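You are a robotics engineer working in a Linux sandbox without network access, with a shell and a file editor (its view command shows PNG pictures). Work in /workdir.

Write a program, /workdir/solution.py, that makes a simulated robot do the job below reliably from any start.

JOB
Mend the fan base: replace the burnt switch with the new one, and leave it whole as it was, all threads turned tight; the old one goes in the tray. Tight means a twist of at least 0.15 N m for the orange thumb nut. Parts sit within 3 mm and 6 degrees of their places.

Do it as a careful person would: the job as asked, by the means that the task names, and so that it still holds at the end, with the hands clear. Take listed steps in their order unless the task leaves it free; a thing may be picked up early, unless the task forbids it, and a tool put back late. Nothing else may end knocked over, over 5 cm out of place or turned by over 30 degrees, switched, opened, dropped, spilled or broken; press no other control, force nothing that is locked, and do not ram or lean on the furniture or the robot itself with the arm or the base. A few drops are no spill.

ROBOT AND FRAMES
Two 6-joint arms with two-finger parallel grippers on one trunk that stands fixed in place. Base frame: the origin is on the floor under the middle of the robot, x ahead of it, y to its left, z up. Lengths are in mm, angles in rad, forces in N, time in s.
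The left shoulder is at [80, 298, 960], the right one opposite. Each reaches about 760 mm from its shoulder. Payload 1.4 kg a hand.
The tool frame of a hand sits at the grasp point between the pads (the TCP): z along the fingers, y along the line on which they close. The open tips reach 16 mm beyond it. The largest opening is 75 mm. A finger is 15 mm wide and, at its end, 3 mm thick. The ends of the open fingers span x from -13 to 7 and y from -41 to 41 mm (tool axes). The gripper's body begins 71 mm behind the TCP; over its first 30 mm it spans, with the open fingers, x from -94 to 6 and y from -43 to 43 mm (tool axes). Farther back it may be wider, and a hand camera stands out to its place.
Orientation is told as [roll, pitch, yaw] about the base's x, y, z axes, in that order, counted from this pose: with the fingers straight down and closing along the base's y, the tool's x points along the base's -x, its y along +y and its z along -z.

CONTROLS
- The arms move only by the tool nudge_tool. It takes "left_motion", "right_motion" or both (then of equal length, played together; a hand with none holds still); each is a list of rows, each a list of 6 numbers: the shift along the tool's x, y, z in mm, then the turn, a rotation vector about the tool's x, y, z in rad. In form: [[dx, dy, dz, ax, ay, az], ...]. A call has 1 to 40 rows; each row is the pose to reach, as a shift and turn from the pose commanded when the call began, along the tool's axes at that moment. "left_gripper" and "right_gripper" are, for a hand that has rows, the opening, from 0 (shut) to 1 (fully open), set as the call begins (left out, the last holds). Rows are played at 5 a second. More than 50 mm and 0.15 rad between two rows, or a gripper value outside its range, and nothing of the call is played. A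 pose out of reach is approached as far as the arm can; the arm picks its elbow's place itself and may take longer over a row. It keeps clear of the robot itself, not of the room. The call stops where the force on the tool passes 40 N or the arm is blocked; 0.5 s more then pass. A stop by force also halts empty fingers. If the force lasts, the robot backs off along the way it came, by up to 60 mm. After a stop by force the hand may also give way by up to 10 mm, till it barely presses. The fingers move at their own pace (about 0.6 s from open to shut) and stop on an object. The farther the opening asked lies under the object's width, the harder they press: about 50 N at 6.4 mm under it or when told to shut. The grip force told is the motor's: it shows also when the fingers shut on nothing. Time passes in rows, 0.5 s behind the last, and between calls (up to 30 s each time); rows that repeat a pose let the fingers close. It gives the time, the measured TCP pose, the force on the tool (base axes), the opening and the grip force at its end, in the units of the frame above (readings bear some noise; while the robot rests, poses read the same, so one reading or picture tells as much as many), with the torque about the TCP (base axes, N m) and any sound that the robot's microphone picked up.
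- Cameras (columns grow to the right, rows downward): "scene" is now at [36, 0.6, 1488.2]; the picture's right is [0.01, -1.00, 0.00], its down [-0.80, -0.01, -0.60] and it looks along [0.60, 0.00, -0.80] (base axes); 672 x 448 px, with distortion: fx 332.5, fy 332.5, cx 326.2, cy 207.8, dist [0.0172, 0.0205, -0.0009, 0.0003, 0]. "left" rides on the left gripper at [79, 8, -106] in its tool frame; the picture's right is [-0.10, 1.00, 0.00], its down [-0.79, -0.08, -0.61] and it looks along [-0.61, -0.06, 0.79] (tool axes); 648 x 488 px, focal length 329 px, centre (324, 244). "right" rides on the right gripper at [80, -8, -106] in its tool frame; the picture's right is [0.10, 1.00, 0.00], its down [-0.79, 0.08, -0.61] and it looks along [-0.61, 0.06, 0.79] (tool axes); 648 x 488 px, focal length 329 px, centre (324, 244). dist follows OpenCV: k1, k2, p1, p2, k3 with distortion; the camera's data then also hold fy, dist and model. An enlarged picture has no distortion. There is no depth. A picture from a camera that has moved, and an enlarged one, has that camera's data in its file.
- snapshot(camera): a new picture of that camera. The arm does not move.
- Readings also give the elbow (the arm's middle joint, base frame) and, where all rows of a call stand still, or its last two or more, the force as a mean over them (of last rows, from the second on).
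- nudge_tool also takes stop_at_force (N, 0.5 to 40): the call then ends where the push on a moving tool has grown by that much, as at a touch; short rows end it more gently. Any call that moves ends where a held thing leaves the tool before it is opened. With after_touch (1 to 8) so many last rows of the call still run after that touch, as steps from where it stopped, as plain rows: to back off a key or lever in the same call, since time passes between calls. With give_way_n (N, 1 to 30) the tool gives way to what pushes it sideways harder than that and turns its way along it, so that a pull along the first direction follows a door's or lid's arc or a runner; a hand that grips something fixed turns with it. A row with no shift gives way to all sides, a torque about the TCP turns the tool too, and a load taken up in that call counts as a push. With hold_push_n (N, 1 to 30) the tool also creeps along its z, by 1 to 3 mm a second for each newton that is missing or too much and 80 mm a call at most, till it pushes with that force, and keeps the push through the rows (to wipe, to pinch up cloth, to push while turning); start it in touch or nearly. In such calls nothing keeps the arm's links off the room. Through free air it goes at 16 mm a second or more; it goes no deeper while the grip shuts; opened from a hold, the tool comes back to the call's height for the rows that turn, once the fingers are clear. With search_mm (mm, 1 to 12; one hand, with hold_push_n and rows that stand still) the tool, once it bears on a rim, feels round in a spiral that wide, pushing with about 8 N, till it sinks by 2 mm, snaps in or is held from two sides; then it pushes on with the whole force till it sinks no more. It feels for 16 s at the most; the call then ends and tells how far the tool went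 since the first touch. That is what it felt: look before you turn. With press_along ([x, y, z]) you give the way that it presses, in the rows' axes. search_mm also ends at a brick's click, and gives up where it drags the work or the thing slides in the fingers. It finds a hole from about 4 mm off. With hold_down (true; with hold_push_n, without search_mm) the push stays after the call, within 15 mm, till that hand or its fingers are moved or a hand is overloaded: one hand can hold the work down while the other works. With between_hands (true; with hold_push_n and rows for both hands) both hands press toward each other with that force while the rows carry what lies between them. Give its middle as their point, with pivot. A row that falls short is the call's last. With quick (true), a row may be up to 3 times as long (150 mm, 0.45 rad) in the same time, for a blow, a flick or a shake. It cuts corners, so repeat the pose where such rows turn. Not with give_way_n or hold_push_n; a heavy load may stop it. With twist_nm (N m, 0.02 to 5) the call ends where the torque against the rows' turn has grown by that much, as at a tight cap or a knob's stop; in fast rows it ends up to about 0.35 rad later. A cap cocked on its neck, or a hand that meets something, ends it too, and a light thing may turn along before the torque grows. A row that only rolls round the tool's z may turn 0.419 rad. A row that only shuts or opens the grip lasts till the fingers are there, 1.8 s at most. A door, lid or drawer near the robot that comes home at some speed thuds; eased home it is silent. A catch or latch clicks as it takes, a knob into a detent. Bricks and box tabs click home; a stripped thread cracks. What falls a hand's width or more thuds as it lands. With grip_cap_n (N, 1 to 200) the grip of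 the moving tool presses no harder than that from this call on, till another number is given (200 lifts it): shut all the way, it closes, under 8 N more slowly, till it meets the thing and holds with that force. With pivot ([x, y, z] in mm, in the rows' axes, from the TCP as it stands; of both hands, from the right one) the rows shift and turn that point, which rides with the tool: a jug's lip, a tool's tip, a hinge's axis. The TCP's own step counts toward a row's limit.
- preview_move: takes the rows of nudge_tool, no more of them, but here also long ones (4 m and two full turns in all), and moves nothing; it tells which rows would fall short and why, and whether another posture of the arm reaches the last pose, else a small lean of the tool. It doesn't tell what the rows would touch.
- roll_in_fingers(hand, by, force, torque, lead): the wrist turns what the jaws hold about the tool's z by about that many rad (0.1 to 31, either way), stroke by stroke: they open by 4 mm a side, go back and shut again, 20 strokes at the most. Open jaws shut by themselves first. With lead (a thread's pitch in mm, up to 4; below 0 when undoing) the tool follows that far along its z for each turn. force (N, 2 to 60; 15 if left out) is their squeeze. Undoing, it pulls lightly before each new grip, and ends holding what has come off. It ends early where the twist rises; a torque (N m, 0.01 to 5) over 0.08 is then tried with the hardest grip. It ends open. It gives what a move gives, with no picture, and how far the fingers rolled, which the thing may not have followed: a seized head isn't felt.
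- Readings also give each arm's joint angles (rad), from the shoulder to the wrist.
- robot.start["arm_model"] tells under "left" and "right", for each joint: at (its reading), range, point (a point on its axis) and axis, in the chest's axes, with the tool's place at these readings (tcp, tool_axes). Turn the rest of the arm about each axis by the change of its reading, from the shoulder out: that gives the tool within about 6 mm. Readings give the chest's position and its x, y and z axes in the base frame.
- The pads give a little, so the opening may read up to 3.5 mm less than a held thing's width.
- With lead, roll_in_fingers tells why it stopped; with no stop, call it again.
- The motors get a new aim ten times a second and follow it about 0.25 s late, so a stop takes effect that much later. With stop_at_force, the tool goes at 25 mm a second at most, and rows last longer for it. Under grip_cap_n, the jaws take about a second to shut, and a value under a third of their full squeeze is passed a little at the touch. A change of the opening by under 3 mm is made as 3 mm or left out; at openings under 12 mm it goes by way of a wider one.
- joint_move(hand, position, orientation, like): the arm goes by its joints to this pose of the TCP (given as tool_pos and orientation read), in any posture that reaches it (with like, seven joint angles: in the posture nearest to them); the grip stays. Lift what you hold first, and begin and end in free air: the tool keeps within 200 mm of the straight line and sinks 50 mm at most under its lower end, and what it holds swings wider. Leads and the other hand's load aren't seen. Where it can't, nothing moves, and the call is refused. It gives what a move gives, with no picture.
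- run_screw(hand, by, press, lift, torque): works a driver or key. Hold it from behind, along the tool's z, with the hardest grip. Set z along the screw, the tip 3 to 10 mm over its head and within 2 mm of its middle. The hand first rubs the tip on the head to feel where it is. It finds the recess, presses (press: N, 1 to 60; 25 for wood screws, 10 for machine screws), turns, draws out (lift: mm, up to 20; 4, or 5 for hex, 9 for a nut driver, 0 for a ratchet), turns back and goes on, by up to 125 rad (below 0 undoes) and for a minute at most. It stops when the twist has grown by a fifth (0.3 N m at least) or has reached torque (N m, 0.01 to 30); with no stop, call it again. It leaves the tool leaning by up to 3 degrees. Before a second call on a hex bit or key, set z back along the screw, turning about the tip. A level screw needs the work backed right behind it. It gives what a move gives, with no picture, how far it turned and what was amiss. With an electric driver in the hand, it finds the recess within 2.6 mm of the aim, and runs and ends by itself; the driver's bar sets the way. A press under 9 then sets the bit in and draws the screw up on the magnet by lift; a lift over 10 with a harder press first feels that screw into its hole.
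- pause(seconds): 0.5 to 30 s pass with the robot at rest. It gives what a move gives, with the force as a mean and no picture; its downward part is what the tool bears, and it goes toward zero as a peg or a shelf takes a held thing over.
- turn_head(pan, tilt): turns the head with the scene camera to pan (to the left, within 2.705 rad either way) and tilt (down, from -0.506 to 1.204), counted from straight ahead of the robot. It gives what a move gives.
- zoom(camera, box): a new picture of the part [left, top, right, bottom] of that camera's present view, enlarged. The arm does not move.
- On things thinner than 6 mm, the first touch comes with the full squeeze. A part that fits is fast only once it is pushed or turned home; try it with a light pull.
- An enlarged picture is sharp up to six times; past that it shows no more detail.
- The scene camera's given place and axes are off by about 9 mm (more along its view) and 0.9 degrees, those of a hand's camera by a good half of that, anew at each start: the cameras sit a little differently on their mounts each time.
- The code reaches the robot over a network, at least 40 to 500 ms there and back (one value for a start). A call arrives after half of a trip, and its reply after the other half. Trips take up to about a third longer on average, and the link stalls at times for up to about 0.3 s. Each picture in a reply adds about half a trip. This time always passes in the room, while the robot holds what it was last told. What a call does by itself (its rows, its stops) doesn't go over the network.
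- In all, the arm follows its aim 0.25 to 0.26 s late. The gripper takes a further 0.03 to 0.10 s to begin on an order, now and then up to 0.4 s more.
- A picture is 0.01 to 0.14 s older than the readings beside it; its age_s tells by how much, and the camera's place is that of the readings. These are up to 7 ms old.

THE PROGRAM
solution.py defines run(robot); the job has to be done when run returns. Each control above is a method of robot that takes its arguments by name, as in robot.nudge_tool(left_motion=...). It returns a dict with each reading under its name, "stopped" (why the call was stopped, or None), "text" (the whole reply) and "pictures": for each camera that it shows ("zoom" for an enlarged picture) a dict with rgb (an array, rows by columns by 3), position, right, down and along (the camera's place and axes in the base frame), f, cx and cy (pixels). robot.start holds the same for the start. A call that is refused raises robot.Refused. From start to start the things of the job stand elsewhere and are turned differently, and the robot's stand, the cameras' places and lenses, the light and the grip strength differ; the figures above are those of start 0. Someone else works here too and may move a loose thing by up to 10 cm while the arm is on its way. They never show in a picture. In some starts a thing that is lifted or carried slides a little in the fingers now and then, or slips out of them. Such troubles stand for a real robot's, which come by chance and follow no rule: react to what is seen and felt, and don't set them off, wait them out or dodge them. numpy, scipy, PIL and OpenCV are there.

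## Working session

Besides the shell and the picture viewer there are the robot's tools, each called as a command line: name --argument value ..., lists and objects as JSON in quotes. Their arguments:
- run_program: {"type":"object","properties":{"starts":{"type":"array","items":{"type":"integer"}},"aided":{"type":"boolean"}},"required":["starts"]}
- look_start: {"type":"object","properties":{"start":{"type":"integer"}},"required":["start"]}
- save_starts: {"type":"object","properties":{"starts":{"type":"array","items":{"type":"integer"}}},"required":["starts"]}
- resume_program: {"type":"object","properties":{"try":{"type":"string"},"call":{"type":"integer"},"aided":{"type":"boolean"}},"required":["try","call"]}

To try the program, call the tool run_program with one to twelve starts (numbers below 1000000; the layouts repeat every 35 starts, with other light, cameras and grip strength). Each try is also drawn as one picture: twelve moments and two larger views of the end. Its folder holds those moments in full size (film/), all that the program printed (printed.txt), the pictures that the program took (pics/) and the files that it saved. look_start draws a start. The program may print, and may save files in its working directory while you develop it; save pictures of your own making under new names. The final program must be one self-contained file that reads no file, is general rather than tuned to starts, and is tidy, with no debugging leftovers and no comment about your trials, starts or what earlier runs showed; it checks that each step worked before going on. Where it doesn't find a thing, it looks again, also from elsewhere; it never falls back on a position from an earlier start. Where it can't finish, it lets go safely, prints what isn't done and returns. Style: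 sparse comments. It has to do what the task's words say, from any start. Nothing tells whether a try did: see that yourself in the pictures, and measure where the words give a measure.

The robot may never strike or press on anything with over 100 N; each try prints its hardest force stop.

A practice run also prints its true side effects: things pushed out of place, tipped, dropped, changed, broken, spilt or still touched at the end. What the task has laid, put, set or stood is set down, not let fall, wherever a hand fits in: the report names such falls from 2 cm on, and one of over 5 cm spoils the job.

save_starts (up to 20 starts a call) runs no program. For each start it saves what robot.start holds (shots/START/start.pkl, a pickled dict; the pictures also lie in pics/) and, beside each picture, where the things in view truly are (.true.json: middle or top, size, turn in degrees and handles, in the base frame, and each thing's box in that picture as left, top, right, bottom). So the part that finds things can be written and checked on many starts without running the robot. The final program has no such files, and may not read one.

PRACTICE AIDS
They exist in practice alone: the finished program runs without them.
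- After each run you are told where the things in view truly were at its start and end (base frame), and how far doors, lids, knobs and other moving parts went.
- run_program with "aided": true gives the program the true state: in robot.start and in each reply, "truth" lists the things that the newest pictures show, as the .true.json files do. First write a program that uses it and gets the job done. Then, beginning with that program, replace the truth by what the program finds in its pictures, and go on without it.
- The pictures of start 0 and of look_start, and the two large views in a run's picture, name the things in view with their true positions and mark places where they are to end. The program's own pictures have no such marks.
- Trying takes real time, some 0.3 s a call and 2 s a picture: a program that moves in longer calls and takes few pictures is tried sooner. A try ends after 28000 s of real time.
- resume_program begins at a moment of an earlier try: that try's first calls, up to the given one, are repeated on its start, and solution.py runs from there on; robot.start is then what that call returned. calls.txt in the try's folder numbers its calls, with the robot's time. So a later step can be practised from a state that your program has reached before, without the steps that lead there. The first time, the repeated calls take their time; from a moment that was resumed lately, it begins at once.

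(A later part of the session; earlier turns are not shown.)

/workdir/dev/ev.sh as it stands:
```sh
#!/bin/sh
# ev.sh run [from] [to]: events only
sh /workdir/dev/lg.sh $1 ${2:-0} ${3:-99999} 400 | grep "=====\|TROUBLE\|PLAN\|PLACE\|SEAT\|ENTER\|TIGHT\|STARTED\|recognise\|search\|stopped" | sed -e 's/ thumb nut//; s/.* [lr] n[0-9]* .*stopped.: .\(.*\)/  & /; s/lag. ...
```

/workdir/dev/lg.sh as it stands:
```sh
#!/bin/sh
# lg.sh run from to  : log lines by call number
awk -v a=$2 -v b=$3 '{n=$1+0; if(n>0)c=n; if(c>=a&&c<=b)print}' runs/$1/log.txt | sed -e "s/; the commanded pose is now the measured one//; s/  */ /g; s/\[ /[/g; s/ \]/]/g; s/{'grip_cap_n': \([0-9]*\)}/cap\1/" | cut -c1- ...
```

run_program --starts '[132,133,134,135,136,137,138,139,140,141,142,143]' --aided true

```text
start 132: the program ran to its end; ended at 1426 s after 764 calls; force stops 0; side effects: none; picture: runs/045_start132/film.png
truly, at the start (base frame, mm): black base cover middle [480.0, 250.0, 838.0], turned -90.0 degrees; new switch middle [413.0, -135.0, 748.0], turned -104.0 degrees; orange thumb nut middle [424.0, 318.0, 828.0], turned -90.0 degrees; orange thumb nut middle [536.0, 182.0, 828.0], turned -90.0 degrees; scrap top [570.0, -50.0, 744.0], turned -90.0 degrees; bulb housing middle [460.0, -598.0, 781.0], turned -65.0 degrees; tray middle [570.0, -50.0, 754.0], turned -90.0 degrees; switch block middle [370.0, 10.0, 745.0], turned -90.0 degrees; housing board middle [460.0, -680.0, 751.0], turned -90.0 degrees
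truly, at the end (base frame, mm): black base cover middle [479.0, 249.0, 838.0], turned -90.0 degrees; orange thumb nut middle [424.0, 318.0, 828.0], turned -85.0 degrees; orange thumb nut middle [536.0, 182.0, 828.0], turned -84.0 degrees; burnt switch middle [568.0, -52.0, 755.0], turned -30.0 degrees; scrap top [571.0, -50.0, 744.0], turned -90.0 degrees; bulb housing middle [460.0, -598.0, 781.0], turned -65.0 degrees; bulb housing middle [460.0, -680.0, 781.0], turned -105.0 degrees; housing board middle [460.0, -680.0, 751.0], turned -90.0 degrees; bulb housing middle [460.0, -762.0, 781.0], turned -50.0 degrees
done 764 troubles [293]

start 133: the program ran to its end; ended at 1472 s after 804 calls; force stops 0; side effects: none; picture: runs/045_start133/film.png
truly, at the start (base frame, mm): black base cover middle [480.0, 200.0, 838.0], turned -90.0 degrees; new switch middle [430.0, 24.0, 748.0], turned -48.0 degrees; orange thumb nut middle [424.0, 268.0, 828.0], turned -90.0 degrees; orange thumb nut middle [536.0, 132.0, 828.0], turned -90.0 degrees; scrap top [537.0, -14.0, 744.0], turned -10.0 degrees; switch block middle [370.0, -40.0, 745.0], turned -90.0 degrees; tray middle [537.0, -14.0, 754.0], turned -10.0 degrees
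truly, at the end (base frame, mm): black base cover middle [481.0, 199.0, 838.0], turned -90.0 degrees; orange thumb nut middle [424.0, 268.0, 828.0], turned -37.0 degrees; orange thumb nut middle [536.0, 132.0, 828.0], turned -69.0 degrees; burnt switch middle [536.0, -15.0, 755.0], turned -10.0 degrees; scrap top [537.0, -14.0, 744.0], turned -10.0 degrees; bulb housing middle [460.0, -648.0, 781.0], turned -65.0 degrees; bulb housing middle [460.0, -730.0, 781.0], turned -105.0 degrees; housing board middle [460.0, -730.0, 751.0], turned -90.0 degrees; bulb housing middle [460.0, -812.0, 781.0], turned -50.0 degrees
done 804 troubles []

start 134: the program ran to its end; ended at 1410 s after 740 calls; force stops 0; side effects: none; picture: runs/045_start134/film.png
truly, at the start (base frame, mm): black base cover middle [430.0, 100.0, 838.0], turned -90.0 degrees; new switch middle [520.0, -93.0, 748.0], turned -46.0 degrees; orange thumb nut middle [374.0, 168.0, 828.0], turned -90.0 degrees; orange thumb nut middle [486.0, 32.0, 828.0], turned -90.0 degrees; scrap top [520.0, -200.0, 744.0], turned -90.0 degrees; switch block middle [320.0, -140.0, 745.0], turned -90.0 degrees; tray middle [520.0, -200.0, 754.0], turned -90.0 degrees
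truly, at the end (base frame, mm): black base cover middle [431.0, 99.0, 838.0], turned -90.0 degrees; orange thumb nut middle [374.0, 168.0, 828.0], turned -112.0 degrees; orange thumb nut middle [486.0, 32.0, 828.0], turned -34.0 degrees; burnt switch middle [521.0, -199.0, 755.0], turned -180.0 degrees; scrap top [520.0, -200.0, 744.0], turned -90.0 degrees; bulb housing middle [410.0, -748.0, 781.0], turned -65.0 degrees; bulb housing middle [410.0, -830.0, 781.0], turned -105.0 degrees
done 740 troubles []

start 135: the program ran to its end; ended at 1564 s after 898 calls; force stops 0; side effects: none; picture: runs/045_start135/film.png
truly, at the start (base frame, mm): black base cover middle [430.0, 100.0, 838.0], turned -90.0 degrees; new switch middle [512.0, -91.0, 748.0], turned -77.0 degrees; orange thumb nut middle [374.0, 168.0, 828.0], turned -90.0 degrees; orange thumb nut middle [486.0, 32.0, 828.0], turned -90.0 degrees; scrap top [520.0, -200.0, 744.0], turned -90.0 degrees; switch block middle [320.0, -140.0, 745.0], turned -90.0 degrees; tray middle [520.0, -200.0, 754.0], turned -90.0 degrees
truly, at the end (base frame, mm): black base cover middle [431.0, 101.0, 838.0], turned -90.0 degrees; orange thumb nut middle [374.0, 168.0, 828.0], turned 40.0 degrees; orange thumb nut middle [486.0, 32.0, 828.0], turned -91.0 degrees; burnt switch middle [522.0, -200.0, 755.0], turned -179.0 degrees; scrap top [520.0, -200.0, 744.0], turned -90.0 degrees; bulb housing middle [410.0, -748.0, 781.0], turned -65.0 degrees
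done 898 troubles []

start 136: the program ran to its end; ended at 2509 s after 1458 calls; force stops 3, the hardest at 45 N; side effects: none; picture: runs/045_start136/film.png
truly, at the start (base frame, mm): black base cover middle [530.0, 150.0, 838.0], turned -90.0 degrees; new switch middle [383.0, 37.0, 748.0], turned -60.0 degrees; orange thumb nut middle [474.0, 218.0, 828.0], turned -90.0 degrees; orange thumb nut middle [586.0, 82.0, 828.0], turned -90.0 degrees; scrap top [535.0, -118.0, 744.0], turned -107.0 degrees; switch block middle [420.0, -90.0, 745.0], turned -90.0 degrees; tray middle [535.0, -118.0, 754.0], turned -107.0 degrees
truly, at the end (base frame, mm): black base cover middle [531.0, 149.0, 838.0], turned -90.0 degrees; orange thumb nut middle [586.0, 82.0, 828.0], turned -108.0 degrees; orange thumb nut middle [474.0, 218.0, 828.0], turned -87.0 degrees; burnt switch middle [549.0, -128.0, 754.0], turned -32.0 degrees; scrap top [536.0, -119.0, 744.0], turned -107.0 degrees; bulb housing middle [510.0, -698.0, 781.0], turned -65.0 degrees
the right arm: stopped in row 1 (right hand): the force on the tool passed its limit at 40 N (the readings are from after the stop); the commanded pose is now the measured one
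the right arm: stopped in row 1 (right hand): the held thing left the tool; the commanded pose is now the measured one
done 1458 troubles [701, 759, 777, 796, 926, 945, 964, 982, 1061, 1078, 1155, 1165]

start 137: the program ran to its end; ended at 1779 s after 907 calls; force stops 0; side effects: none; picture: runs/045_start137/film.png
truly, at the start (base frame, mm): black base cover middle [530.0, 200.0, 838.0], turned -90.0 degrees; new switch middle [349.0, 164.0, 748.0], turned 152.0 degrees; orange thumb nut middle [474.0, 268.0, 828.0], turned -90.0 degrees; orange thumb nut middle [586.0, 132.0, 828.0], turned -90.0 degrees; scrap top [545.0, -2.0, 744.0], turned 98.0 degrees; switch block middle [420.0, -40.0, 745.0], turned -90.0 degrees; tray middle [545.0, -2.0, 754.0], turned 98.0 degrees
truly, at the end (base frame, mm): black base cover middle [530.0, 200.0, 838.0], turned -91.0 degrees; orange thumb nut middle [474.0, 268.0, 828.0], turned -63.0 degrees; orange thumb nut middle [586.0, 132.0, 828.0], turned -130.0 degrees; burnt switch middle [546.0, -5.0, 755.0], turned -7.0 degrees; scrap top [546.0, -2.0, 744.0], turned 98.0 degrees; bulb housing middle [510.0, -648.0, 781.0], turned -65.0 degrees; bulb housing middle [510.0, -730.0, 781.0], turned -105.0 degrees; housing board middle [510.0, -730.0, 751.0], turned -90.0 degrees
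done 907 troubles []

start 138: the program ran to its end; ended at 1429 s after 739 calls; force stops 0; side effects: none; picture: runs/045_start138/film.png
truly, at the start (base frame, mm): black base cover middle [430.0, 150.0, 838.0], turned -90.0 degrees; new switch middle [260.0, -185.0, 748.0], turned 7.0 degrees; orange thumb nut middle [374.0, 218.0, 828.0], turned -90.0 degrees; orange thumb nut middle [486.0, 82.0, 828.0], turned -90.0 degrees; scrap top [410.0, -108.0, 744.0], turned 93.0 degrees; tray middle [410.0, -108.0, 754.0], turned 93.0 degrees; switch block middle [289.0, -124.0, 745.0], turned -90.0 degrees; leaflet middle [711.0, 199.0, 873.0], turned -80.0 degrees
truly, at the end (base frame, mm): black base cover middle [431.0, 151.0, 838.0], turned -90.0 degrees; orange thumb nut middle [374.0, 218.0, 828.0], turned -39.0 degrees; orange thumb nut middle [486.0, 82.0, 828.0], turned -2.0 degrees; burnt switch middle [410.0, -108.0, 755.0], turned -87.0 degrees; scrap top [410.0, -108.0, 744.0], turned 93.0 degrees; bulb housing middle [410.0, -698.0, 781.0], turned -65.0 degrees; bulb housing middle [410.0, -780.0, 781.0], turned -105.0 degrees; housing board middle [410.0, -780.0, 751.0], turned -90.0 degrees
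done 739 troubles []

start 139: the program ran to its end; ended at 1719 s after 1014 calls; force stops 0; side effects: none; picture: runs/045_start139/film.png
truly, at the start (base frame, mm): black base cover middle [530.0, 200.0, 838.0], turned -90.0 degrees; new switch middle [379.0, 212.0, 748.0], turned 151.0 degrees; orange thumb nut middle [474.0, 268.0, 828.0], turned -90.0 degrees; orange thumb nut middle [586.0, 132.0, 828.0], turned -90.0 degrees; scrap top [595.0, -1.0, 744.0], turned -179.0 degrees; switch block middle [420.0, -40.0, 745.0], turned -90.0 degrees; tray middle [595.0, -1.0, 754.0], turned -179.0 degrees
truly, at the end (base frame, mm): black base cover middle [530.0, 199.0, 838.0], turned -90.0 degrees; orange thumb nut middle [474.0, 268.0, 828.0], turned -114.0 degrees; orange thumb nut middle [586.0, 132.0, 828.0], turned -130.0 degrees; burnt switch middle [596.0, -1.0, 755.0], turned -14.0 degrees; scrap top [596.0, -1.0, 744.0], turned -179.0 degrees; bulb housing middle [510.0, -648.0, 781.0], turned -65.0 degrees; bulb housing middle [510.0, -730.0, 781.0], turned -105.0 degrees; housing board middle [510.0, -730.0, 751.0], turned -90.0 degrees
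done 1014 troubles []

start 140: the program ran to its end; ended at 5072 s after 3716 calls; force stops 0; side effects: none; picture: runs/045_start140/film.png
truly, at the start (base frame, mm): black base cover middle [530.0, 150.0, 838.0], turned -90.0 degrees; new switch middle [526.0, -195.0, 748.0], turned 176.0 degrees; orange thumb nut middle [474.0, 218.0, 828.0], turned -90.0 degrees; orange thumb nut middle [586.0, 82.0, 828.0], turned -90.0 degrees; scrap top [550.0, -104.0, 744.0], turned -175.0 degrees; switch block middle [420.0, -90.0, 745.0], turned -90.0 degrees; tray middle [550.0, -104.0, 754.0], turned -175.0 degrees
truly, at the end (base frame, mm): black base cover middle [530.0, 153.0, 846.0], turned -89.0 degrees; orange thumb nut middle [474.0, 218.0, 829.0], turned 76.0 degrees; orange thumb nut middle [438.0, 489.0, 748.0], turned -8.0 degrees; burnt switch middle [554.0, -108.0, 755.0], turned -39.0 degrees; scrap top [551.0, -105.0, 744.0], turned -175.0 degrees; bulb housing middle [510.0, -698.0, 781.0], turned -65.0 degrees; bulb housing middle [510.0, -780.0, 781.0], turned -105.0 degrees
failed 10 3716 Trouble(Trouble('the far thumb nut does not go into its seat')) [1035, 1426, 1471, 1682, 1851, 1904, 2038, 2204, 2353, 2539, 2712]

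start 141: the program ran to its end; ended at 1735 s after 972 calls; force stops 0; side effects: none; picture: runs/045_start141/film.png
truly, at the start (base frame, mm): black base cover middle [480.0, 150.0, 838.0], turned -90.0 degrees; new switch middle [337.0, 51.0, 748.0], turned 20.0 degrees; orange thumb nut middle [424.0, 218.0, 828.0], turned -90.0 degrees; orange thumb nut middle [536.0, 82.0, 828.0], turned -90.0 degrees; scrap top [478.0, -82.0, 744.0], turned 70.0 degrees; switch block middle [370.0, -90.0, 745.0], turned -90.0 degrees; tray middle [478.0, -82.0, 754.0], turned 70.0 degrees
truly, at the end (base frame, mm): black base cover middle [479.0, 149.0, 838.0], turned -90.0 degrees; orange thumb nut middle [424.0, 218.0, 828.0], turned -28.0 degrees; orange thumb nut middle [536.0, 82.0, 828.0], turned -65.0 degrees; burnt switch middle [478.0, -84.0, 755.0], turned -20.0 degrees; scrap top [478.0, -82.0, 744.0], turned 70.0 degrees; bulb housing middle [460.0, -698.0, 781.0], turned -65.0 degrees; bulb housing middle [460.0, -780.0, 781.0], turned -105.0 degrees; housing board middle [460.0, -780.0, 751.0], turned -90.0 degrees
done 972 troubles []

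start 142: the program ran to its end; ended at 1798 s after 968 calls; force stops 0; side effects: none; picture: runs/045_start142/film.png
truly, at the start (base frame, mm): black base cover middle [480.0, 150.0, 838.0], turned -90.0 degrees; new switch middle [346.0, -177.0, 748.0], turned -168.0 degrees; orange thumb nut middle [424.0, 218.0, 828.0], turned -90.0 degrees; orange thumb nut middle [536.0, 82.0, 828.0], turned -90.0 degrees; scrap top [506.0, -118.0, 744.0], turned -169.0 degrees; switch block middle [370.0, -90.0, 745.0], turned -90.0 degrees; tray middle [506.0, -118.0, 754.0], turned -169.0 degrees
truly, at the end (base frame, mm): black base cover middle [481.0, 150.0, 838.0], turned -90.0 degrees; orange thumb nut middle [424.0, 218.0, 828.0], turned -70.0 degrees; orange thumb nut middle [536.0, 82.0, 828.0], turned -55.0 degrees; burnt switch middle [506.0, -120.0, 755.0], turned -50.0 degrees; scrap top [506.0, -118.0, 744.0], turned -169.0 degrees; bulb housing middle [460.0, -698.0, 781.0], turned -65.0 degrees; bulb housing middle [460.0, -780.0, 781.0], turned -105.0 degrees; housing board middle [460.0, -780.0, 751.0], turned -90.0 degrees
done 968 troubles []

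start 143: the program ran to its end; ended at 1921 s after 898 calls; force stops 0; side effects: none; picture: runs/045_start143/film.png
truly, at the start (base frame, mm): black base cover middle [480.0, 200.0, 838.0], turned -90.0 degrees; new switch middle [398.0, 57.0, 752.0], turned 0.0 degrees; orange thumb nut middle [424.0, 268.0, 828.0], turned -90.0 degrees; orange thumb nut middle [536.0, 132.0, 828.0], turned -90.0 degrees; scrap top [510.0, -36.0, 744.0], turned 153.0 degrees; switch block middle [370.0, -40.0, 745.0], turned -90.0 degrees; tray middle [510.0, -36.0, 754.0], turned 153.0 degrees
truly, at the end (base frame, mm): black base cover middle [481.0, 200.0, 838.0], turned -90.0 degrees; orange thumb nut middle [424.0, 268.0, 828.0], turned 167.0 degrees; orange thumb nut middle [536.0, 132.0, 828.0], turned -106.0 degrees; burnt switch middle [509.0, -39.0, 755.0], turned -27.0 degrees; scrap top [510.0, -36.0, 744.0], turned 153.0 degrees; bulb housing middle [460.0, -648.0, 781.0], turned -65.0 degrees; bulb housing middle [460.0, -730.0, 781.0], turned -105.0 degrees; housing board middle [460.0, -730.0, 751.0], turned -90.0 degrees
done 898 troubles []
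```

```bash
cd /workdir; sh dev/ev.sh 045_start140 400 3716 150 | grep -v "search"
```

```text
 414 PLAN new switch from [-84.3 -368.4 8.2] tilt 90.0 yaw -135.6 left width 34.0 48.0 roll 0 lean 50 cost 5.82 stops
 436 PLACE new switch [-152.4 -150.1 7.3] tilt 5.0 yaw 120.0 False
 457 PLAN new switch from [-149.2 -149.6 7.1] tilt 0.0 yaw 120.1 left width 16.0 30.0 roll 0 lean 5 cost 0.47 
 477 PLACE new switch [0. -4. 39.] tilt 0.0 yaw -90.0 True
 503 ENTER new switch [-1.2 -4.5 37.6] tilt 0.3 yaw -90.0 -1.445255027377243
 517 SEAT new switch True 0.0
===== 7 put the battery back
 517 PLAN battery from [-170.3 -49.1 3.] tilt 0.0 yaw 179.9 left width 30.6 52.6 roll 0 lean 0 cost 0.21 
 542 PLACE battery [0. 0. 63.] tilt 0.0 yaw 0.0 True
 576 ENTER battery [-0.4 0.1 60.9] tilt 0.3 yaw 0.2 -2.0560566309736714
 585 SEAT battery True 0.0
===== 8 put the cover back
 585 PLAN cover from [-89.4 303.4 4.] tilt 0.0 yaw 0.3 left width 37 59 roll 0 lean 0 cost 0.22 
 607 PLACE cover [0. 0. 80.] tilt 0.0 yaw 0.0 True
 662 FELT [-0.6, 5.0, -5.4] stopped in row 4 (left hand): it sank and bears again, or is held from two sides
 667 ENTER cover [2.2 2.1 83.6] tilt 3.6 yaw 1.7 3.633051128116904
 686 recognise cover 0.61 0.64 [5.5 1.9 85.6] tilt 4.4 yaw 2.3 TRUE [2. 3. 106.] t4 err [2.5 -0. -2.]
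 686 SEAT cover False 0.0
 686 PLAN cover from [5.5 1.9 85.6] tilt 4.4 yaw 2.3 left width 37 59 roll -3 lean -23 cost 2.21 
 689 PLAN cover from [-1.9 11.1 77.9] tilt 4.6 yaw 1.8 left width 37 59 roll 0 lean -15 cost 2.74 
 713 PLACE cover [0. 0. 80.] tilt 0.0 yaw 0.0 True
 758 FELT [-5.4, 12.0, -32.1] stopped in row 4 (left hand): it sank and bears again, or is held from two sides
 760 ENTER cover [-4.2 9.1 69.] tilt 3.5 yaw 1.1 -10.9740130605569
 778 recognise cover 0.62 0.61 [-4.1 -1.8 95.7] tilt 4.5 yaw 0.7 TRUE [1. 2. 106.] t4 err [-5.9 -2.6 8.2]
 778 SEAT cover False 0.0
 778 PLAN cover from [-4.1 -1.8 95.7] tilt 4.5 yaw 0.7 left width 37 59 roll -2 lean -14 cost 0.48 
 781 PLAN cover from [-3. 7.6 77.6] tilt 3.4 yaw 1.1 left width 37 59 roll -1 lean -3 cost 2.66 
 802 PLACE cover [0. 0. 80.] tilt 0.0 yaw 0.0 True
 826 FELT [0.0, 6.8, -22.4] stopped in row 4 (left hand): it sank and bears again, or is held from two sides
 828 ENTER cover [-0.2 12.2 81.7] tilt 1.4 yaw 0.2 1.7499723673987546
 838 SEAT cover False 0.0
 838 PLAN cover from [1.5 3. 83.2] tilt 0.6 yaw 0.1 left width 37 59 roll 0 lean -9 cost 2.13 
 848 PLAN cover from [-6.1 7.2 77.2] tilt 6.8 yaw -0.3 left width 37 59 roll 6 lean -13 cost 2.98 
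 877 PLACE cover [0. 0. 80.] tilt 0.0 yaw 0.0 True
 921 FELT [-2.6, 6.6, -25.8] stopped in row 4 (left hand): it sank and bears again, or is held from two sides
 923 ENTER cover [-7.2 6.6 77.6] tilt 1.5 yaw 1.6 -2.4312184587547563
 939 recognise cover 0.63 0.84 [6.1 0.9 88.9] tilt 4.0 yaw 2.1 TRUE [3. 1. 112.] t4 err [4. 0.7 -4.7]
 939 SEAT cover False 0.0
 939 PLAN cover from [6.1 0.9 88.9] tilt 4.0 yaw 2.1 left width 37 59 roll 3 lean -23 cost 1.27 
 942 PLAN cover from [-6.8 5.3 78.6] tilt 6.2 yaw 1.5 left width 37 59 roll 6 lean -13 cost 2.85 
 970 PLACE cover [0. 0. 80.] tilt 0.0 yaw 0.0 True
1015 FELT [-4.4, 3.4, -25.6] stopped in row 4 (left hand): it sank and bears again, or is held from two sides
1017 ENTER cover [-10.3 9.5 76.] tilt 1.9 yaw 1.0 -3.9983182104826938
1028 SEAT cover False 0.0
1028 PLAN cover from [-3.1 0.4 80.6] tilt 1.1 yaw 0.6 left width 37 59 roll 0 lean 1 cost 2.38 
1031 PLAN cover from [-6.9 -1.9 87.4] tilt 0.2 yaw -0.1 left width 37 59 roll 0 lean -30 cost 2.06 
1035 TROUBLE the cover is not to be seen from the hand
1044 recognise cover 0.64 0.9 [4.7 5.5 89.9] tilt 4.3 yaw 1.1 TRUE [3. 6. 112.] t5 err [2.7 0.4 -3.6]
1044 PLAN cover from [4.7 5.5 89.9] tilt 4.3 yaw 1.1 left width 37 59 roll 3 lean -13 cost 0.72 
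1047 PLAN cover from [-7.8 12.1 76.5] tilt 7.1 yaw 0.9 left width 37 59 roll 6 lean -13 cost 2.9 
1068 PLACE cover [0. 0. 80.] tilt 0.0 yaw 0.0 True
1097 FELT [-3.3, 5.7, -32.7] stopped in row 4 (left hand): it sank and bears again, or is held from two sides
1099 ENTER cover [-6.3 8.4 68.1] tilt 3.2 yaw 1.9 -11.873376550701096
1108 SEAT cover True 0.0
===== 9 screw on the near
1108 PLAN near from [-26. 177.2 -0.5] tilt 0.0 yaw 44.0 left width 25.5 39.5 roll 0 lean -10 cost 0.2 
1111 PLAN near from [-32.9 183.2 -0.5] tilt 0.0 yaw 45.6 left width 25.5 39.5 roll 0 lean -10 cost 0.15 
1132 PLACE near [-56. 68. 80.] tilt 0.0 yaw 64.0 True
1164 ENTER near [-56.6 71.1 83.3] tilt 2.0 yaw 64.3 3.3184466778385513
1168 STARTED [-59.4 69.3 83.1] tilt 3.0 yaw 1.8
1176 SEAT near True 6.0
  1244 1914 l n24 g0 [-55.3 74.7 100.4] ST 'stopped in row 24 (left hand): the torque grew by the amount asked', 'stopped in row 24 (left hand)': 'the
1259 TIGHT 1.4444444444444384
1262 SEAT near True 1.1533326135057678
===== 10 screw on the far
1262 PLAN far from [39.6 205.6 -0.5] tilt 0.0 yaw 59.9 left width 25.5 39.5 roll 0 lean 30 cost 1.29 
1284 PLACE far [56. -68. 80.] tilt 0.0 yaw 24.0 True
1325 ENTER far [59.5 -67.6 96.3] tilt 0.8 yaw 23.8 16.34827830716256
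1340 ENTER far [57.1 -68.5 95.9] tilt 2.4 yaw 24.5 15.911951107441723
1377 ENTER far [60.7 -70.5 97.] tilt 0.3 yaw 23.7 17.021344422533502
1406 ENTER far [55.9 -71.4 95.9] tilt 2.4 yaw 24.4 15.875451194214293
1426 TROUBLE the left hand has met something on its way down
1432 PLACE far [56. -68. 80.] tilt 0.0 yaw 24.0 True
1458 ENTER far [56.7 -69.3 96.2] tilt 1.5 yaw 23.7 16.211930781226783
1471 TROUBLE the left hand has met something on its way down
1477 PLACE far [56. -68. 80.] tilt 0.0 yaw 24.0 True
1517 ENTER far [59.2 -71.3 96.] tilt 2.7 yaw 23.8 16.044919113470996
1531 ENTER far [59.1 -72.9 96.7] tilt 1.9 yaw 24.7 16.70349387145916
1569 ENTER far [57.1 -69.4 95.9] tilt 2.6 yaw 25.2 15.934233824123908
1597 ENTER far [55.8 -70.3 96.3] tilt 2.5 yaw 24.8 16.258739110818397
1626 ENTER far [55.3 -67.5 96.] tilt 1.8 yaw 24.1 15.965161009492476
1663 ENTER far [58.3 -71.1 96.6] tilt 3.5 yaw 24.2 16.582971849940236
1665 PLACE far [-58.9 239.3 -0.5] tilt 0.0 yaw 75.0 True
1682 TROUBLE the far does not go into its seat
1686 PLAN far from [-58.1 239.6 -0.5] tilt 0.0 yaw 75.6 left width 25.5 39.5 roll 0 lean 30 cost 1.93 
1705 PLACE far [56. -68. 80.] tilt 0.0 yaw 72.0 True
1723 ENTER far [58.1 -70.9 96.7] tilt 1.8 yaw 72.4 16.676359791443474
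1743 ENTER far [58.2 -69.9 95.9] tilt 1.7 yaw 71.9 15.93317657269722
1757 ENTER far [56.1 -67.9 96.5] tilt 1.2 yaw 71.7 16.463796082591898
1794 ENTER far [57.1 -70.3 96.7] tilt 1.8 yaw 71.9 16.662275351809058
1808 ENTER far [53.6 -71.5 96.3] tilt 1.6 yaw 72.3 16.255423735809472
1832 ENTER far [59.9 -70.3 97.2] tilt 1.1 yaw 71.5 17.159701246996065
1834 PLACE far [-10.9 239.3 -0.5] tilt 0.0 yaw 105.0 True
1851 TROUBLE the far does not go into its seat
1855 PLAN far from [-7.6 237. -0.5] tilt 0.0 yaw 105.8 left width 25.5 39.5 roll 0 lean 30 cost 3.44 
1874 PLACE far [56. -68. 80.] tilt 0.0 yaw 96.0 True
1891 ENTER far [57.2 -67. 95.6] tilt 1.3 yaw 95.6 15.603997717259062
1904 TROUBLE the left hand has met something on its way down
1909 PLACE far [56. -68. 80.] tilt 0.0 yaw 96.0 True
1945 ENTER far [57.2 -68.6 95.3] tilt 1.2 yaw 95.9 15.303193411479015
1960 ENTER far [57.5 -70.2 95.8] tilt 0.9 yaw 96.3 15.81914813019739
1976 ENTER far [56.5 -68.6 95.] tilt 0.9 yaw 95.9 14.953762970089315
1990 ENTER far [57.6 -70.6 95.6] tilt 1.7 yaw 96.2 15.612968907880258
2004 ENTER far [55.5 -69.6 95.5] tilt 1.8 yaw 96.0 15.543293641661762
2018 ENTER far [60.4 -67.5 95.7] tilt 0.5 yaw 95.4 15.721695118322486
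2020 PLACE far [-58.9 287.3 -0.5] tilt 0.0 yaw 75.0 True
2038 TROUBLE the far does not go into its seat
2042 PLAN far from [-57.4 287. -0.5] tilt 0.0 yaw 76.0 left width 25.5 39.5 roll 0 lean 30 cost 5.44 
2063 PLACE far [56. -68. 80.] tilt 0.0 yaw -24.0 True
2104 ENTER far [57. -67.5 94.9] tilt 0.9 yaw -23.9 14.87876332125279
2118 ENTER far [60.4 -68.6 95.6] tilt 1.2 yaw -25.0 15.572128509930621
2134 ENTER far [62.9 -70.5 95.4] tilt 1.5 yaw -23.5 15.424757306790525
2157 ENTER far [55. -70.4 94.6] tilt 3.1 yaw -23.5 14.597811413443651
2171 ENTER far [58.2 -68.5 94.7] tilt 2.6 yaw -24.0 14.661935076917985
2185 ENTER far [57.3 -70. 95.1] tilt 1.2 yaw -24.5 15.09267610249151
2187 PLACE far [-107. 207.4 -0.5] tilt 0.0 yaw -75.0 True
2204 TROUBLE the far does not go into its seat
2208 PLAN far from [-104.6 206.9 -0.5] tilt 0.0 yaw -73.8 left width 25.5 39.5 roll 0 lean 35 cost 6.35 
2228 PLACE far [56. -68. 80.] tilt 0.0 yaw -96.0 True
2259 ENTER far [54.2 -64.7 95.4] tilt 2.0 yaw -94.4 15.35608804427784
2283 ENTER far [57.7 -68.4 96.1] tilt 0.9 yaw -97.1 16.105089870499
2322 ENTER far [58.3 -70. 95.6] tilt 3.4 yaw -94.9 15.614934054902164
2346 ENTER far [56.3 -67.9 95.8] tilt 3.4 yaw -95.3 15.831433301430252
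2353 TROUBLE the left hand has met something on its way down
2359 PLACE far [56. -68. 80.] tilt 0.0 yaw -96.0 True
2377 ENTER far [57.1 -71.3 95.8] tilt 3.3 yaw -94.1 15.8252383966568
2410 ENTER far [57.4 -69. 95.8] tilt 3.0 yaw -94.9 15.772967319047893
2434 ENTER far [56.4 -73.1 96.4] tilt 2.5 yaw -95.5 16.442993431207356
2472 ENTER far [57. -69.2 95.8] tilt 5.2 yaw -95.9 15.771016602742975
2500 ENTER far [59.4 -70.9 96.2] tilt 3.8 yaw -95.4 16.16696994668655
2521 ENTER far [51.1 -67.5 96.] tilt 0.8 yaw -97.3 16.031913864811713
2523 PLACE far [5.1 287.3 -0.5] tilt 0.0 yaw -75.0 True
2539 TROUBLE the far does not go into its seat
2543 PLAN far from [4.8 286.9 -0.5] tilt 0.0 yaw -73.2 left width 25.5 39.5 roll 0 lean 30 cost 6.44 
2571 PLACE far [56. -68. 80.] tilt 0.0 yaw -48.0 True
2608 ENTER far [55.1 -67.5 95.] tilt 0.4 yaw -46.9 15.038761637028983
2628 ENTER far [57.2 -69.9 95.] tilt 2.0 yaw -48.5 14.955609329271965
2642 ENTER far [57.2 -71.1 95.1] tilt 2.0 yaw -48.2 15.099257825607197
2656 ENTER far [55. -69. 94.7] tilt 1.5 yaw -48.6 14.74037882946186
2669 ENTER far [57.1 -68.7 94.9] tilt 0.4 yaw -48.0 14.924315719957121
2693 ENTER far [56.9 -69.4 95.3] tilt 0.8 yaw -47.1 15.274663940312507
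2695 PLACE far [-122.9 271.4 -0.5] tilt 0.0 yaw -75.0 True
2712 TROUBLE the far does not go into its seat
2716 PLAN far from [-122. 270.7 -0.5] tilt 0.0 yaw -74.0 left width 25.5 39.5 roll 0 lean 25 cost 7.61 
2743 PLACE far [-91.8 335.3 1.1] tilt 7.5 yaw -150.0 False
2761 PLAN far from [-89.6 334.4 -0.5] tilt 0.0 yaw -148.2 left width 25.5 39.5 roll 0 lean 25 cost 7.53 
2780 PLACE far [-91.8 335.3 1.1] tilt 7.5 yaw -150.0 False
2797 PLAN far from [-90.7 334. -0.5] tilt 0.0 yaw -148.8 left width 25.5 39.5 roll 0 lean 25 cost 7.34 
2816 PLACE far [-91.8 335.4 1.1] tilt 7.5 yaw -150.0 False
2835 PLAN far from [-89.2 334.3 -0.5] tilt 0.0 yaw -149.0 left width 25.5 39.5 roll 0 lean 25 cost 7.22 
2854 PLACE far [-91.8 335.3 1.1] tilt 7.5 yaw -150.0 False
2871 PLAN far from [-91.2 333.7 -0.5] tilt 0.0 yaw -149.5 left width 25.5 39.5 roll 0 lean 25 cost 7.12 
2898 PLACE far [-91.8 335.3 1.1] tilt 7.5 yaw -150.0 False
2917 PLAN far from [-89.5 334. -0.5] tilt 0.0 yaw -149.6 left width 25.5 39.5 roll 0 lean 25 cost 7.1 
2936 PLACE far [-91.8 335.4 1.1] tilt 7.5 yaw -150.0 False
2953 PLAN far from [-89.5 333.5 -0.5] tilt 0.0 yaw -149.8 left width 25.5 39.5 roll 0 lean 25 cost 7.06 
2972 PLACE far [-91.8 335.4 1.1] tilt 7.5 yaw -150.0 False
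2991 PLAN far from [-89.8 334.3 -0.5] tilt 0.0 yaw -149.6 left width 25.5 39.5 roll 0 lean 25 cost 6.92 
3012 PLACE far [-91.8 335.3 1.1] tilt 7.5 yaw -150.0 False
3030 PLAN far from [-90.6 333.9 -0.5] tilt 0.0 yaw -149.7 left width 25.5 39.5 roll 0 lean 25 cost 6.81 
3051 PLACE far [-91.8 335.4 1.1] tilt 7.5 yaw -150.0 False
3069 PLAN far from [-89.1 333.6 -0.5] tilt 0.0 yaw -149.2 left width 25.5 39.5 roll 0 lean 25 cost 6.73 
3088 PLACE far [-91.8 335.4 1.1] tilt 7.5 yaw -150.0 False
3105 PLAN far from [-88.5 335.2 -0.5] tilt 0.0 yaw -148.9 left width 25.5 39.5 roll 0 lean 25 cost 6.67 
3124 PLACE far [-91.8 335.4 1.1] tilt 7.5 yaw -150.0 False
3143 PLAN far from [-90.3 334.5 -0.5] tilt 0.0 yaw -149.3 left width 25.5 39.5 roll 0 lean 25 cost 6.7 
3162 PLACE far [-91.8 335.3 1.1] tilt 7.5 yaw -150.0 False
3180 PLAN far from [-89.8 334.6 -0.5] tilt 0.0 yaw -149.0 left width 25.5 39.5 roll 0 lean 25 cost 6.66 
3199 PLACE far [-91.8 335.4 1.1] tilt 7.5 yaw -150.0 False
3218 PLAN far from [-91.2 334.6 -0.5] tilt 0.0 yaw -149.0 left width 25.5 39.5 roll 0 lean 25 cost 6.62 
3238 PLACE far [-91.8 335.4 1.1] tilt 7.5 yaw -150.0 False
3255 PLAN far from [-90.9 335.6 -0.5] tilt 0.0 yaw -148.7 left width 25.5 39.5 roll 0 lean 25 cost 6.61 
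3274 PLACE far [-91.8 335.4 1.1] tilt 7.5 yaw -150.0 False
3293 PLAN far from [-91.1 334.6 -0.5] tilt 0.0 yaw -149.2 left width 25.5 39.5 roll 0 lean 25 cost 6.56 
3314 PLACE far [-91.8 335.4 1.1] tilt 7.5 yaw -150.0 False
3333 PLAN far from [-92.2 333.5 -0.5] tilt 0.0 yaw -149.6 left width 25.5 39.5 roll 0 lean 25 cost 6.53 
3352 PLACE far [-91.8 335.3 1.1] tilt 7.5 yaw -150.0 False
3370 PLAN far from [-90.6 336. -0.5] tilt 0.0 yaw -149.9 left width 25.5 39.5 roll 0 lean 25 cost 6.53 
3389 PLACE far [-91.8 335.4 1.1] tilt 7.5 yaw -150.0 False
3408 PLAN far from [-91.4 334.7 -0.5] tilt 0.0 yaw -149.2 left width 25.5 39.5 roll 0 lean 25 cost 6.49 
3427 PLACE far [-91.8 335.4 1.1] tilt 7.5 yaw -150.0 False
3446 PLAN far from [-89.9 333.6 -0.5] tilt 0.0 yaw -148.9 left width 25.5 39.5 roll 0 lean 25 cost 6.47 
3464 PLACE far [-91.8 335.4 1.1] tilt 7.5 yaw -150.0 False
3482 PLAN far from [-87.6 334. -0.5] tilt 0.0 yaw -148.9 left width 25.5 39.5 roll 0 lean 25 cost 6.46 
3501 PLACE far [-91.8 335.4 1.1] tilt 7.5 yaw -150.0 False
3520 PLAN far from [-90.4 334.4 -0.5] tilt 0.0 yaw -148.6 left width 25.5 39.5 roll 0 lean 25 cost 6.42 
3539 PLACE far [-91.8 335.4 1.1] tilt 7.5 yaw -150.0 False
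3556 PLAN far from [-89.8 333.6 -0.5] tilt 0.0 yaw -149.3 left width 25.5 39.5 roll 0 lean 25 cost 6.46 
3583 PLACE far [-91.8 335.3 1.1] tilt 7.5 yaw -150.0 False
3602 PLAN far from [-88.9 335.3 -0.5] tilt 0.0 yaw -149.1 left width 25.5 39.5 roll 0 lean 25 cost 6.4 
3622 PLACE far [-91.8 335.4 1.1] tilt 7.5 yaw -150.0 False
3640 PLAN far from [-90.4 336. -0.5] tilt 0.0 yaw -148.4 left width 25.5 39.5 roll 0 lean 25 cost 6.37 
3659 PLACE far [-91.8 335.4 1.1] tilt 7.5 yaw -150.0 False
3677 PLAN far from [-90.5 335.4 -0.5] tilt 0.0 yaw -149.0 left width 25.5 39.5 roll 0 lean 25 cost 6.35 
3698 PLACE far [-91.8 335.4 1.1] tilt 7.5 yaw -150.0 False
```

```bash
cd /workdir; sh dev/lg.sh 045_start140 585 692 190 | grep -v "likeness" | awk '!/ n1 / || ($1>655 && $1<675)' | sed 's/lag.*F /F /'; ls runs/045_start140/ov | awk -F_ '$1>585 && $1<692' | tr '\n' ' '
```

```text
 585 sight battery 0.64 179 change [-1. 1. 0.3] [-0.02 -0.09 0.05]
 585 LOCATED battery [0.8 -0.9 62.7] tilt 0.1 yaw -0.0
 585 SEAT battery True 0.0
CHECKPOINT 8 call 585
===== 8 put the cover back
 585 PLAN cover from [-89.4 303.4 4.] tilt 0.0 yaw 0.3 left width 37 59 roll 0 lean 0 cost 0.22 
 586 995 l n25 g59 [-91.9 301.9 88.4] F [-2.8 -1.3 0.4] M [0. 0.02 0.05] w 58.6 
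 587 sight fan base 0.0 0 change [0. -0. -0.] [0. 0. 0.]
 588 sight cover 0.81 158 change [0.8 -1.5 1.9] [-0.48 -0.5 0.02]
 588 LOCATED cover [-89.2 304.1 4.] tilt 0.0 yaw 0.3
 589 997 l n2 [-90.3 302.9 77.2] F [0.7 -0.3 -0.3] M [0.01 0.04 0.03] w 58.6 
 593 sight fan base 0.0 0 change [0. 0. 0.] [-0. 0. 0.]
 594 sight cover 0.7 124 change [0.3 -1. 0.] [-0.29 -0.09 -0.21]
 594 LOCATED cover [-89.3 304.4 4.] tilt 0.0 yaw 0.4
 595 1002 l n2 [-87.9 304.4 65.2] F [-2.8 -1.1 -0.5] M [-0.02 0.02 0.02] w 58.6 
 601 1008 l n2 g0 [-90.1 305.6 28.3] F [1.1 0.2 3.1] M [-0.04 0.61 -0.04] w 36.8 cap40 
 606 1013 l n7 [-89.6 306.6 79.8] F [0.3 -0.6 -3.] M [0.03 -0.02 -0.01] w 36.8 
 607 measure cover 0.77 109 change [0.2 -0.2 -0.2] [-0.1 -0.3 0.2] TRUE [-89. 304. 73.] t0 err [0.4 0.8 1.3]
 607 PLACE cover [0. 0. 80.] tilt 0.0 yaw 0.0 True
 608 1020 l n26 [-4.1 -0.5 160.5] F [2.3 -0.5 -1.] M [0. 0.02 -0.03] w 36.8 
 609 sight fan base 0.0 0 change [0. -0. 0.] [-0. 0. -0.]
 610 measure cover 0.78 111 change [0. -0.1 0.] [-0.1 0. 0.] TRUE [-4. -1. 153.] t1 err [1.2 -1. 1.4]
 611 REGISTER 0.9405204460966543 253 [0.3 0.2 0.6]
 611 above cover 0.72 170 [-3.3 0.2 133.8] tilt 0.4 yaw -0.7 was [-3. -1.9 135.9] tilt 0.6 yaw -0.6 TRUE [-4. -1. 153.] t1 err [0.8 1.1 -0.7]
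 612 1022 l n2 [-4.2 0.3 155.8] F [1.6 0.4 -0.8] M [-0.02 0.04 -0.01] w 36.8 
 618 1027 l n2 [0.9 1.2 153.] F [-0.7 -0.7 -2.8] M [0.01 -0.04 -0.04] w 36.8 
 624 sight fan base 0.0 0 change [0. -0. 0.] [-0. -0. 0.]
 625 measure cover 0.74 105 change [-0. -0.1 0.] [-0.2 0.1 -0.2] TRUE [1. -1. 139.] t1 err [0. 0.7 0.1]
 626 REGISTER 0.9806201550387597 253 [-0.1 -0. -0.1]
 626 above cover 0.67 158 [1.2 -0.3 120.] tilt 0.2 yaw -0.4 was [1. -0.3 120.6] tilt 0.2 yaw -0.1 TRUE [1. -1. 139.] t1 err [0.2 0.7 -0.5]
 627 1034 l n2 [1.9 1.4 152.2] F [0.1 -0.1 -2.] M [-0.01 -0.01 -0.04] w 36.8 
 633 sight fan base 0.0 0 change [0. -0. 0.] [-0. 0. 0.]
 634 measure cover 0.75 106 change [-0.1 -0.1 -0.] [-0.3 0.1 -0.3] TRUE [1. -1. 144.] t1 err [0.8 0.7 -1.3]
 635 REGISTER 0.9518518518518518 257 [-0. 0. 0.]
 635 above cover 0.69 163 [2.2 -0.3 124.4] tilt 0.5 yaw -0.3 was [1.9 -0.3 124.2] tilt 0.1 yaw 0.0 TRUE [1. -1. 144.] t1 err [1.1 0.7 -1.1]
 636 1041 l n2 [1.5 0.9 153.] F [-0.7 0.3 -1.9] M [-0.02 -0.01 -0.03] w 36.8 
 641 sight fan base 0.0 0 change [0. 0. 0.] [0. 0. -0.]
 642 measure cover 0.75 106 change [-0. -0.2 -0.] [-0.4 0.1 -0.3] TRUE [1. -1. 144.] t1 err [0.5 0.8 -1.4]
 643 REGISTER 0.9438202247191011 252 [-0. -0. -0.]
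 643 above cover 0.71 167 [1.5 -0.1 124.] tilt 0.4 yaw -0.3 was [1.5 -0.2 124.1] tilt 0.1 yaw 0.0 TRUE [1. -1. 144.] t1 err [0.3 0.9 -1.5]
 656 1057 l n1 [0.8 1.4 124.1] F [-0.9 0. -0.3] M [-0.03 0.02 -0.02] w 36.8 
 657 1058 l n1 [-1. 1.3 120.5] F [2. -1. -0.6] M [0.04 -0.02 -0.02] w 36.8 
 658 1059 l n1 [0.2 1.4 119.8] F [-3. 0.7 -1.8] M [-0.02 0.04 0.] w 36.8 
 659 1060 l n1 [1.2 1.5 119.5] F [0.4 0. -1.4] M [0. 0.05 -0.01] w 36.8 
 660 1061 l n1 [1.2 1.5 117.2] F [-0.4 0.3 0.2] M [-0.01 0.03 -0.03] w 36.8 
 661 1062 l n1 [1.3 1.5 116.] F [4.1 -1.7 7.9] M [0.42 0.37 -0.11] w 36.8 
 662 FELT [-0.6, 5.0, -5.4] stopped in row 4 (left hand): it sank and bears again, or is held from two sides
 664 measure cover 0.67 94 change [0.2 -0.2 1.3] [-0.3 -2. -0.7] TRUE [2. 3. 108.] t4 err [0.4 0.3 -3.2]
 665 FELT [1.2, 0.7, -3.2] None
 667 measure cover 0.51 69 change [-1.2 0.4 -2.2] [-0.8 -1.4 -0.5] TRUE [2. 3. 107.] t4 err [0.2 0.2 -4.9]
 667 ENTER cover [2.2 2.1 83.6] tilt 3.6 yaw 1.7 3.633051128116904
 668 1090 l n1 [2.1 6. 106.7] F [-3.7 0.5 0.3] M [-0.05 -0.07 0.03] w 36.8 
 669 1090 l n1 [1.8 5.5 106.1] F [-4.5 1.4 2.2] M [-0.13 -0.07 0.01] w 36.8 
 670 1091 l n1 [1.7 4.8 106.1] F [-1.2 0.2 3.5] M [-0.07 -0.05 0.01] w 36.8 
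 671 1092 l n1 [1.6 4.7 105.6] F [-2.1 1.4 4.7] M [-0.13 -0.07 0.02] w 36.8 
 672 1093 l n1 [1.2 4.1 104.6] F [0.2 1.5 10.] M [0.11 0.15 0.] w 36.8 
 673 1094 l n1 [1.4 4.1 105.2] F [-3.6 2.3 4.6] M [0.01 -0.37 0.23] w 36.8 
 674 1095 l n1 [1.6 4.8 105.8] F [3.6 -1.1 4.7] M [0.2 0.25 -0.01] w 36.8 
 677 1099 l n2 g59 [1.4 4.7 106.1] F [0.5 0.1 0.3] M [0. 0. -0.01] w 58.9 
 678 1101 l n8 [7. 6.1 160.5] F [-1.7 0. 0.] M [-0.03 -0.01 0.] w 58.9 
 679 sight fan base 0.49 94 change [-3.9 5.8 -9.7] [0.31 1.04 0.14]
 680 sight cover 0.36 63 change [2.5 -1.3 0.1] [0.72 0.5 -0.33]
 681 sight fan base 0.49 94 change [-0.1 0.4 -0.9] [0.04 0.1 -0.]
 682 sight fan base 0.46 96 change [-0.2 0.9 -1.1] [-0.05 0.15 0.05]
 683 1110 l n31 [-277.1 360.3 281.1] F [-1.1 -1.1 -1.5] M [-0.03 0.01 0.04] w 58.9 
 685 REGISTER 0.6621880998080614 345 [-1.5 -0.3 0.]
 686 recognise cover 0.61 0.64 [5.5 1.9 85.6] tilt 4.4 yaw 2.3 TRUE [2. 3. 106.] t4 err [2.5 -0. -2.]
 686 SEAT cover False 0.0
 686 PLAN cover from [5.5 1.9 85.6] tilt 4.4 yaw 2.3 left width 37 59 roll -3 lean -23 cost 2.21 
 687 1120 l n31 g59 [4.7 6.1 172.2] F [-3.4 0.1 -0.4] M [0.01 -0.02 0.] w 58.9 
 688 sight fan base 0.69 98 change [1.2 2.3 0.2] [0.09 -0.18 0.19]
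 689 sight cover 0.61 131 change [2.2 -11.4 8.2] [1.37 -3.22 0.61]
 689 LOCATED cover [-1.9 11.1 77.9] tilt 4.6 yaw 1.8
 689 PLAN cover from [-1.9 11.1 77.9] tilt 4.6 yaw 1.8 left width 37 59 roll 0 lean -15 cost 2.74 
 690 1124 l n7 g59 [-0. 13.2 167.7] F [-1.8 0.3 -0.1] M [-0.01 -0.05 -0.02] w 58.9 
 691 sight fan base 0.56 108 change [-1.2 -0. -5.5] [0.48 0.49 -0.27]
 692 sight cover 0.67 115 change [1.5 0.5 5.8] [-0.19 -0.46 0.14]
 692 LOCATED cover [-4. 10.9 72.4] tilt 4.4 yaw 1.7
0588_sight.jpg 0594_sight.jpg 0607_measure.jpg 0610_measure.jpg 0611_above.jpg 0625_measure.jpg 0626_above.jpg 0634_measure.jpg 0635_above.jpg 0642_measure.jpg 0643_above.jpg 0664_measure.jpg 0667_measure.jpg 0679_sight.jpg 0680_sight.jpg 0681_sight.jpg 0682_sight.jpg 0686_rec.jpg 0688_sight.jpg 0689_sight.jpg 0691_sight.jpg 
```

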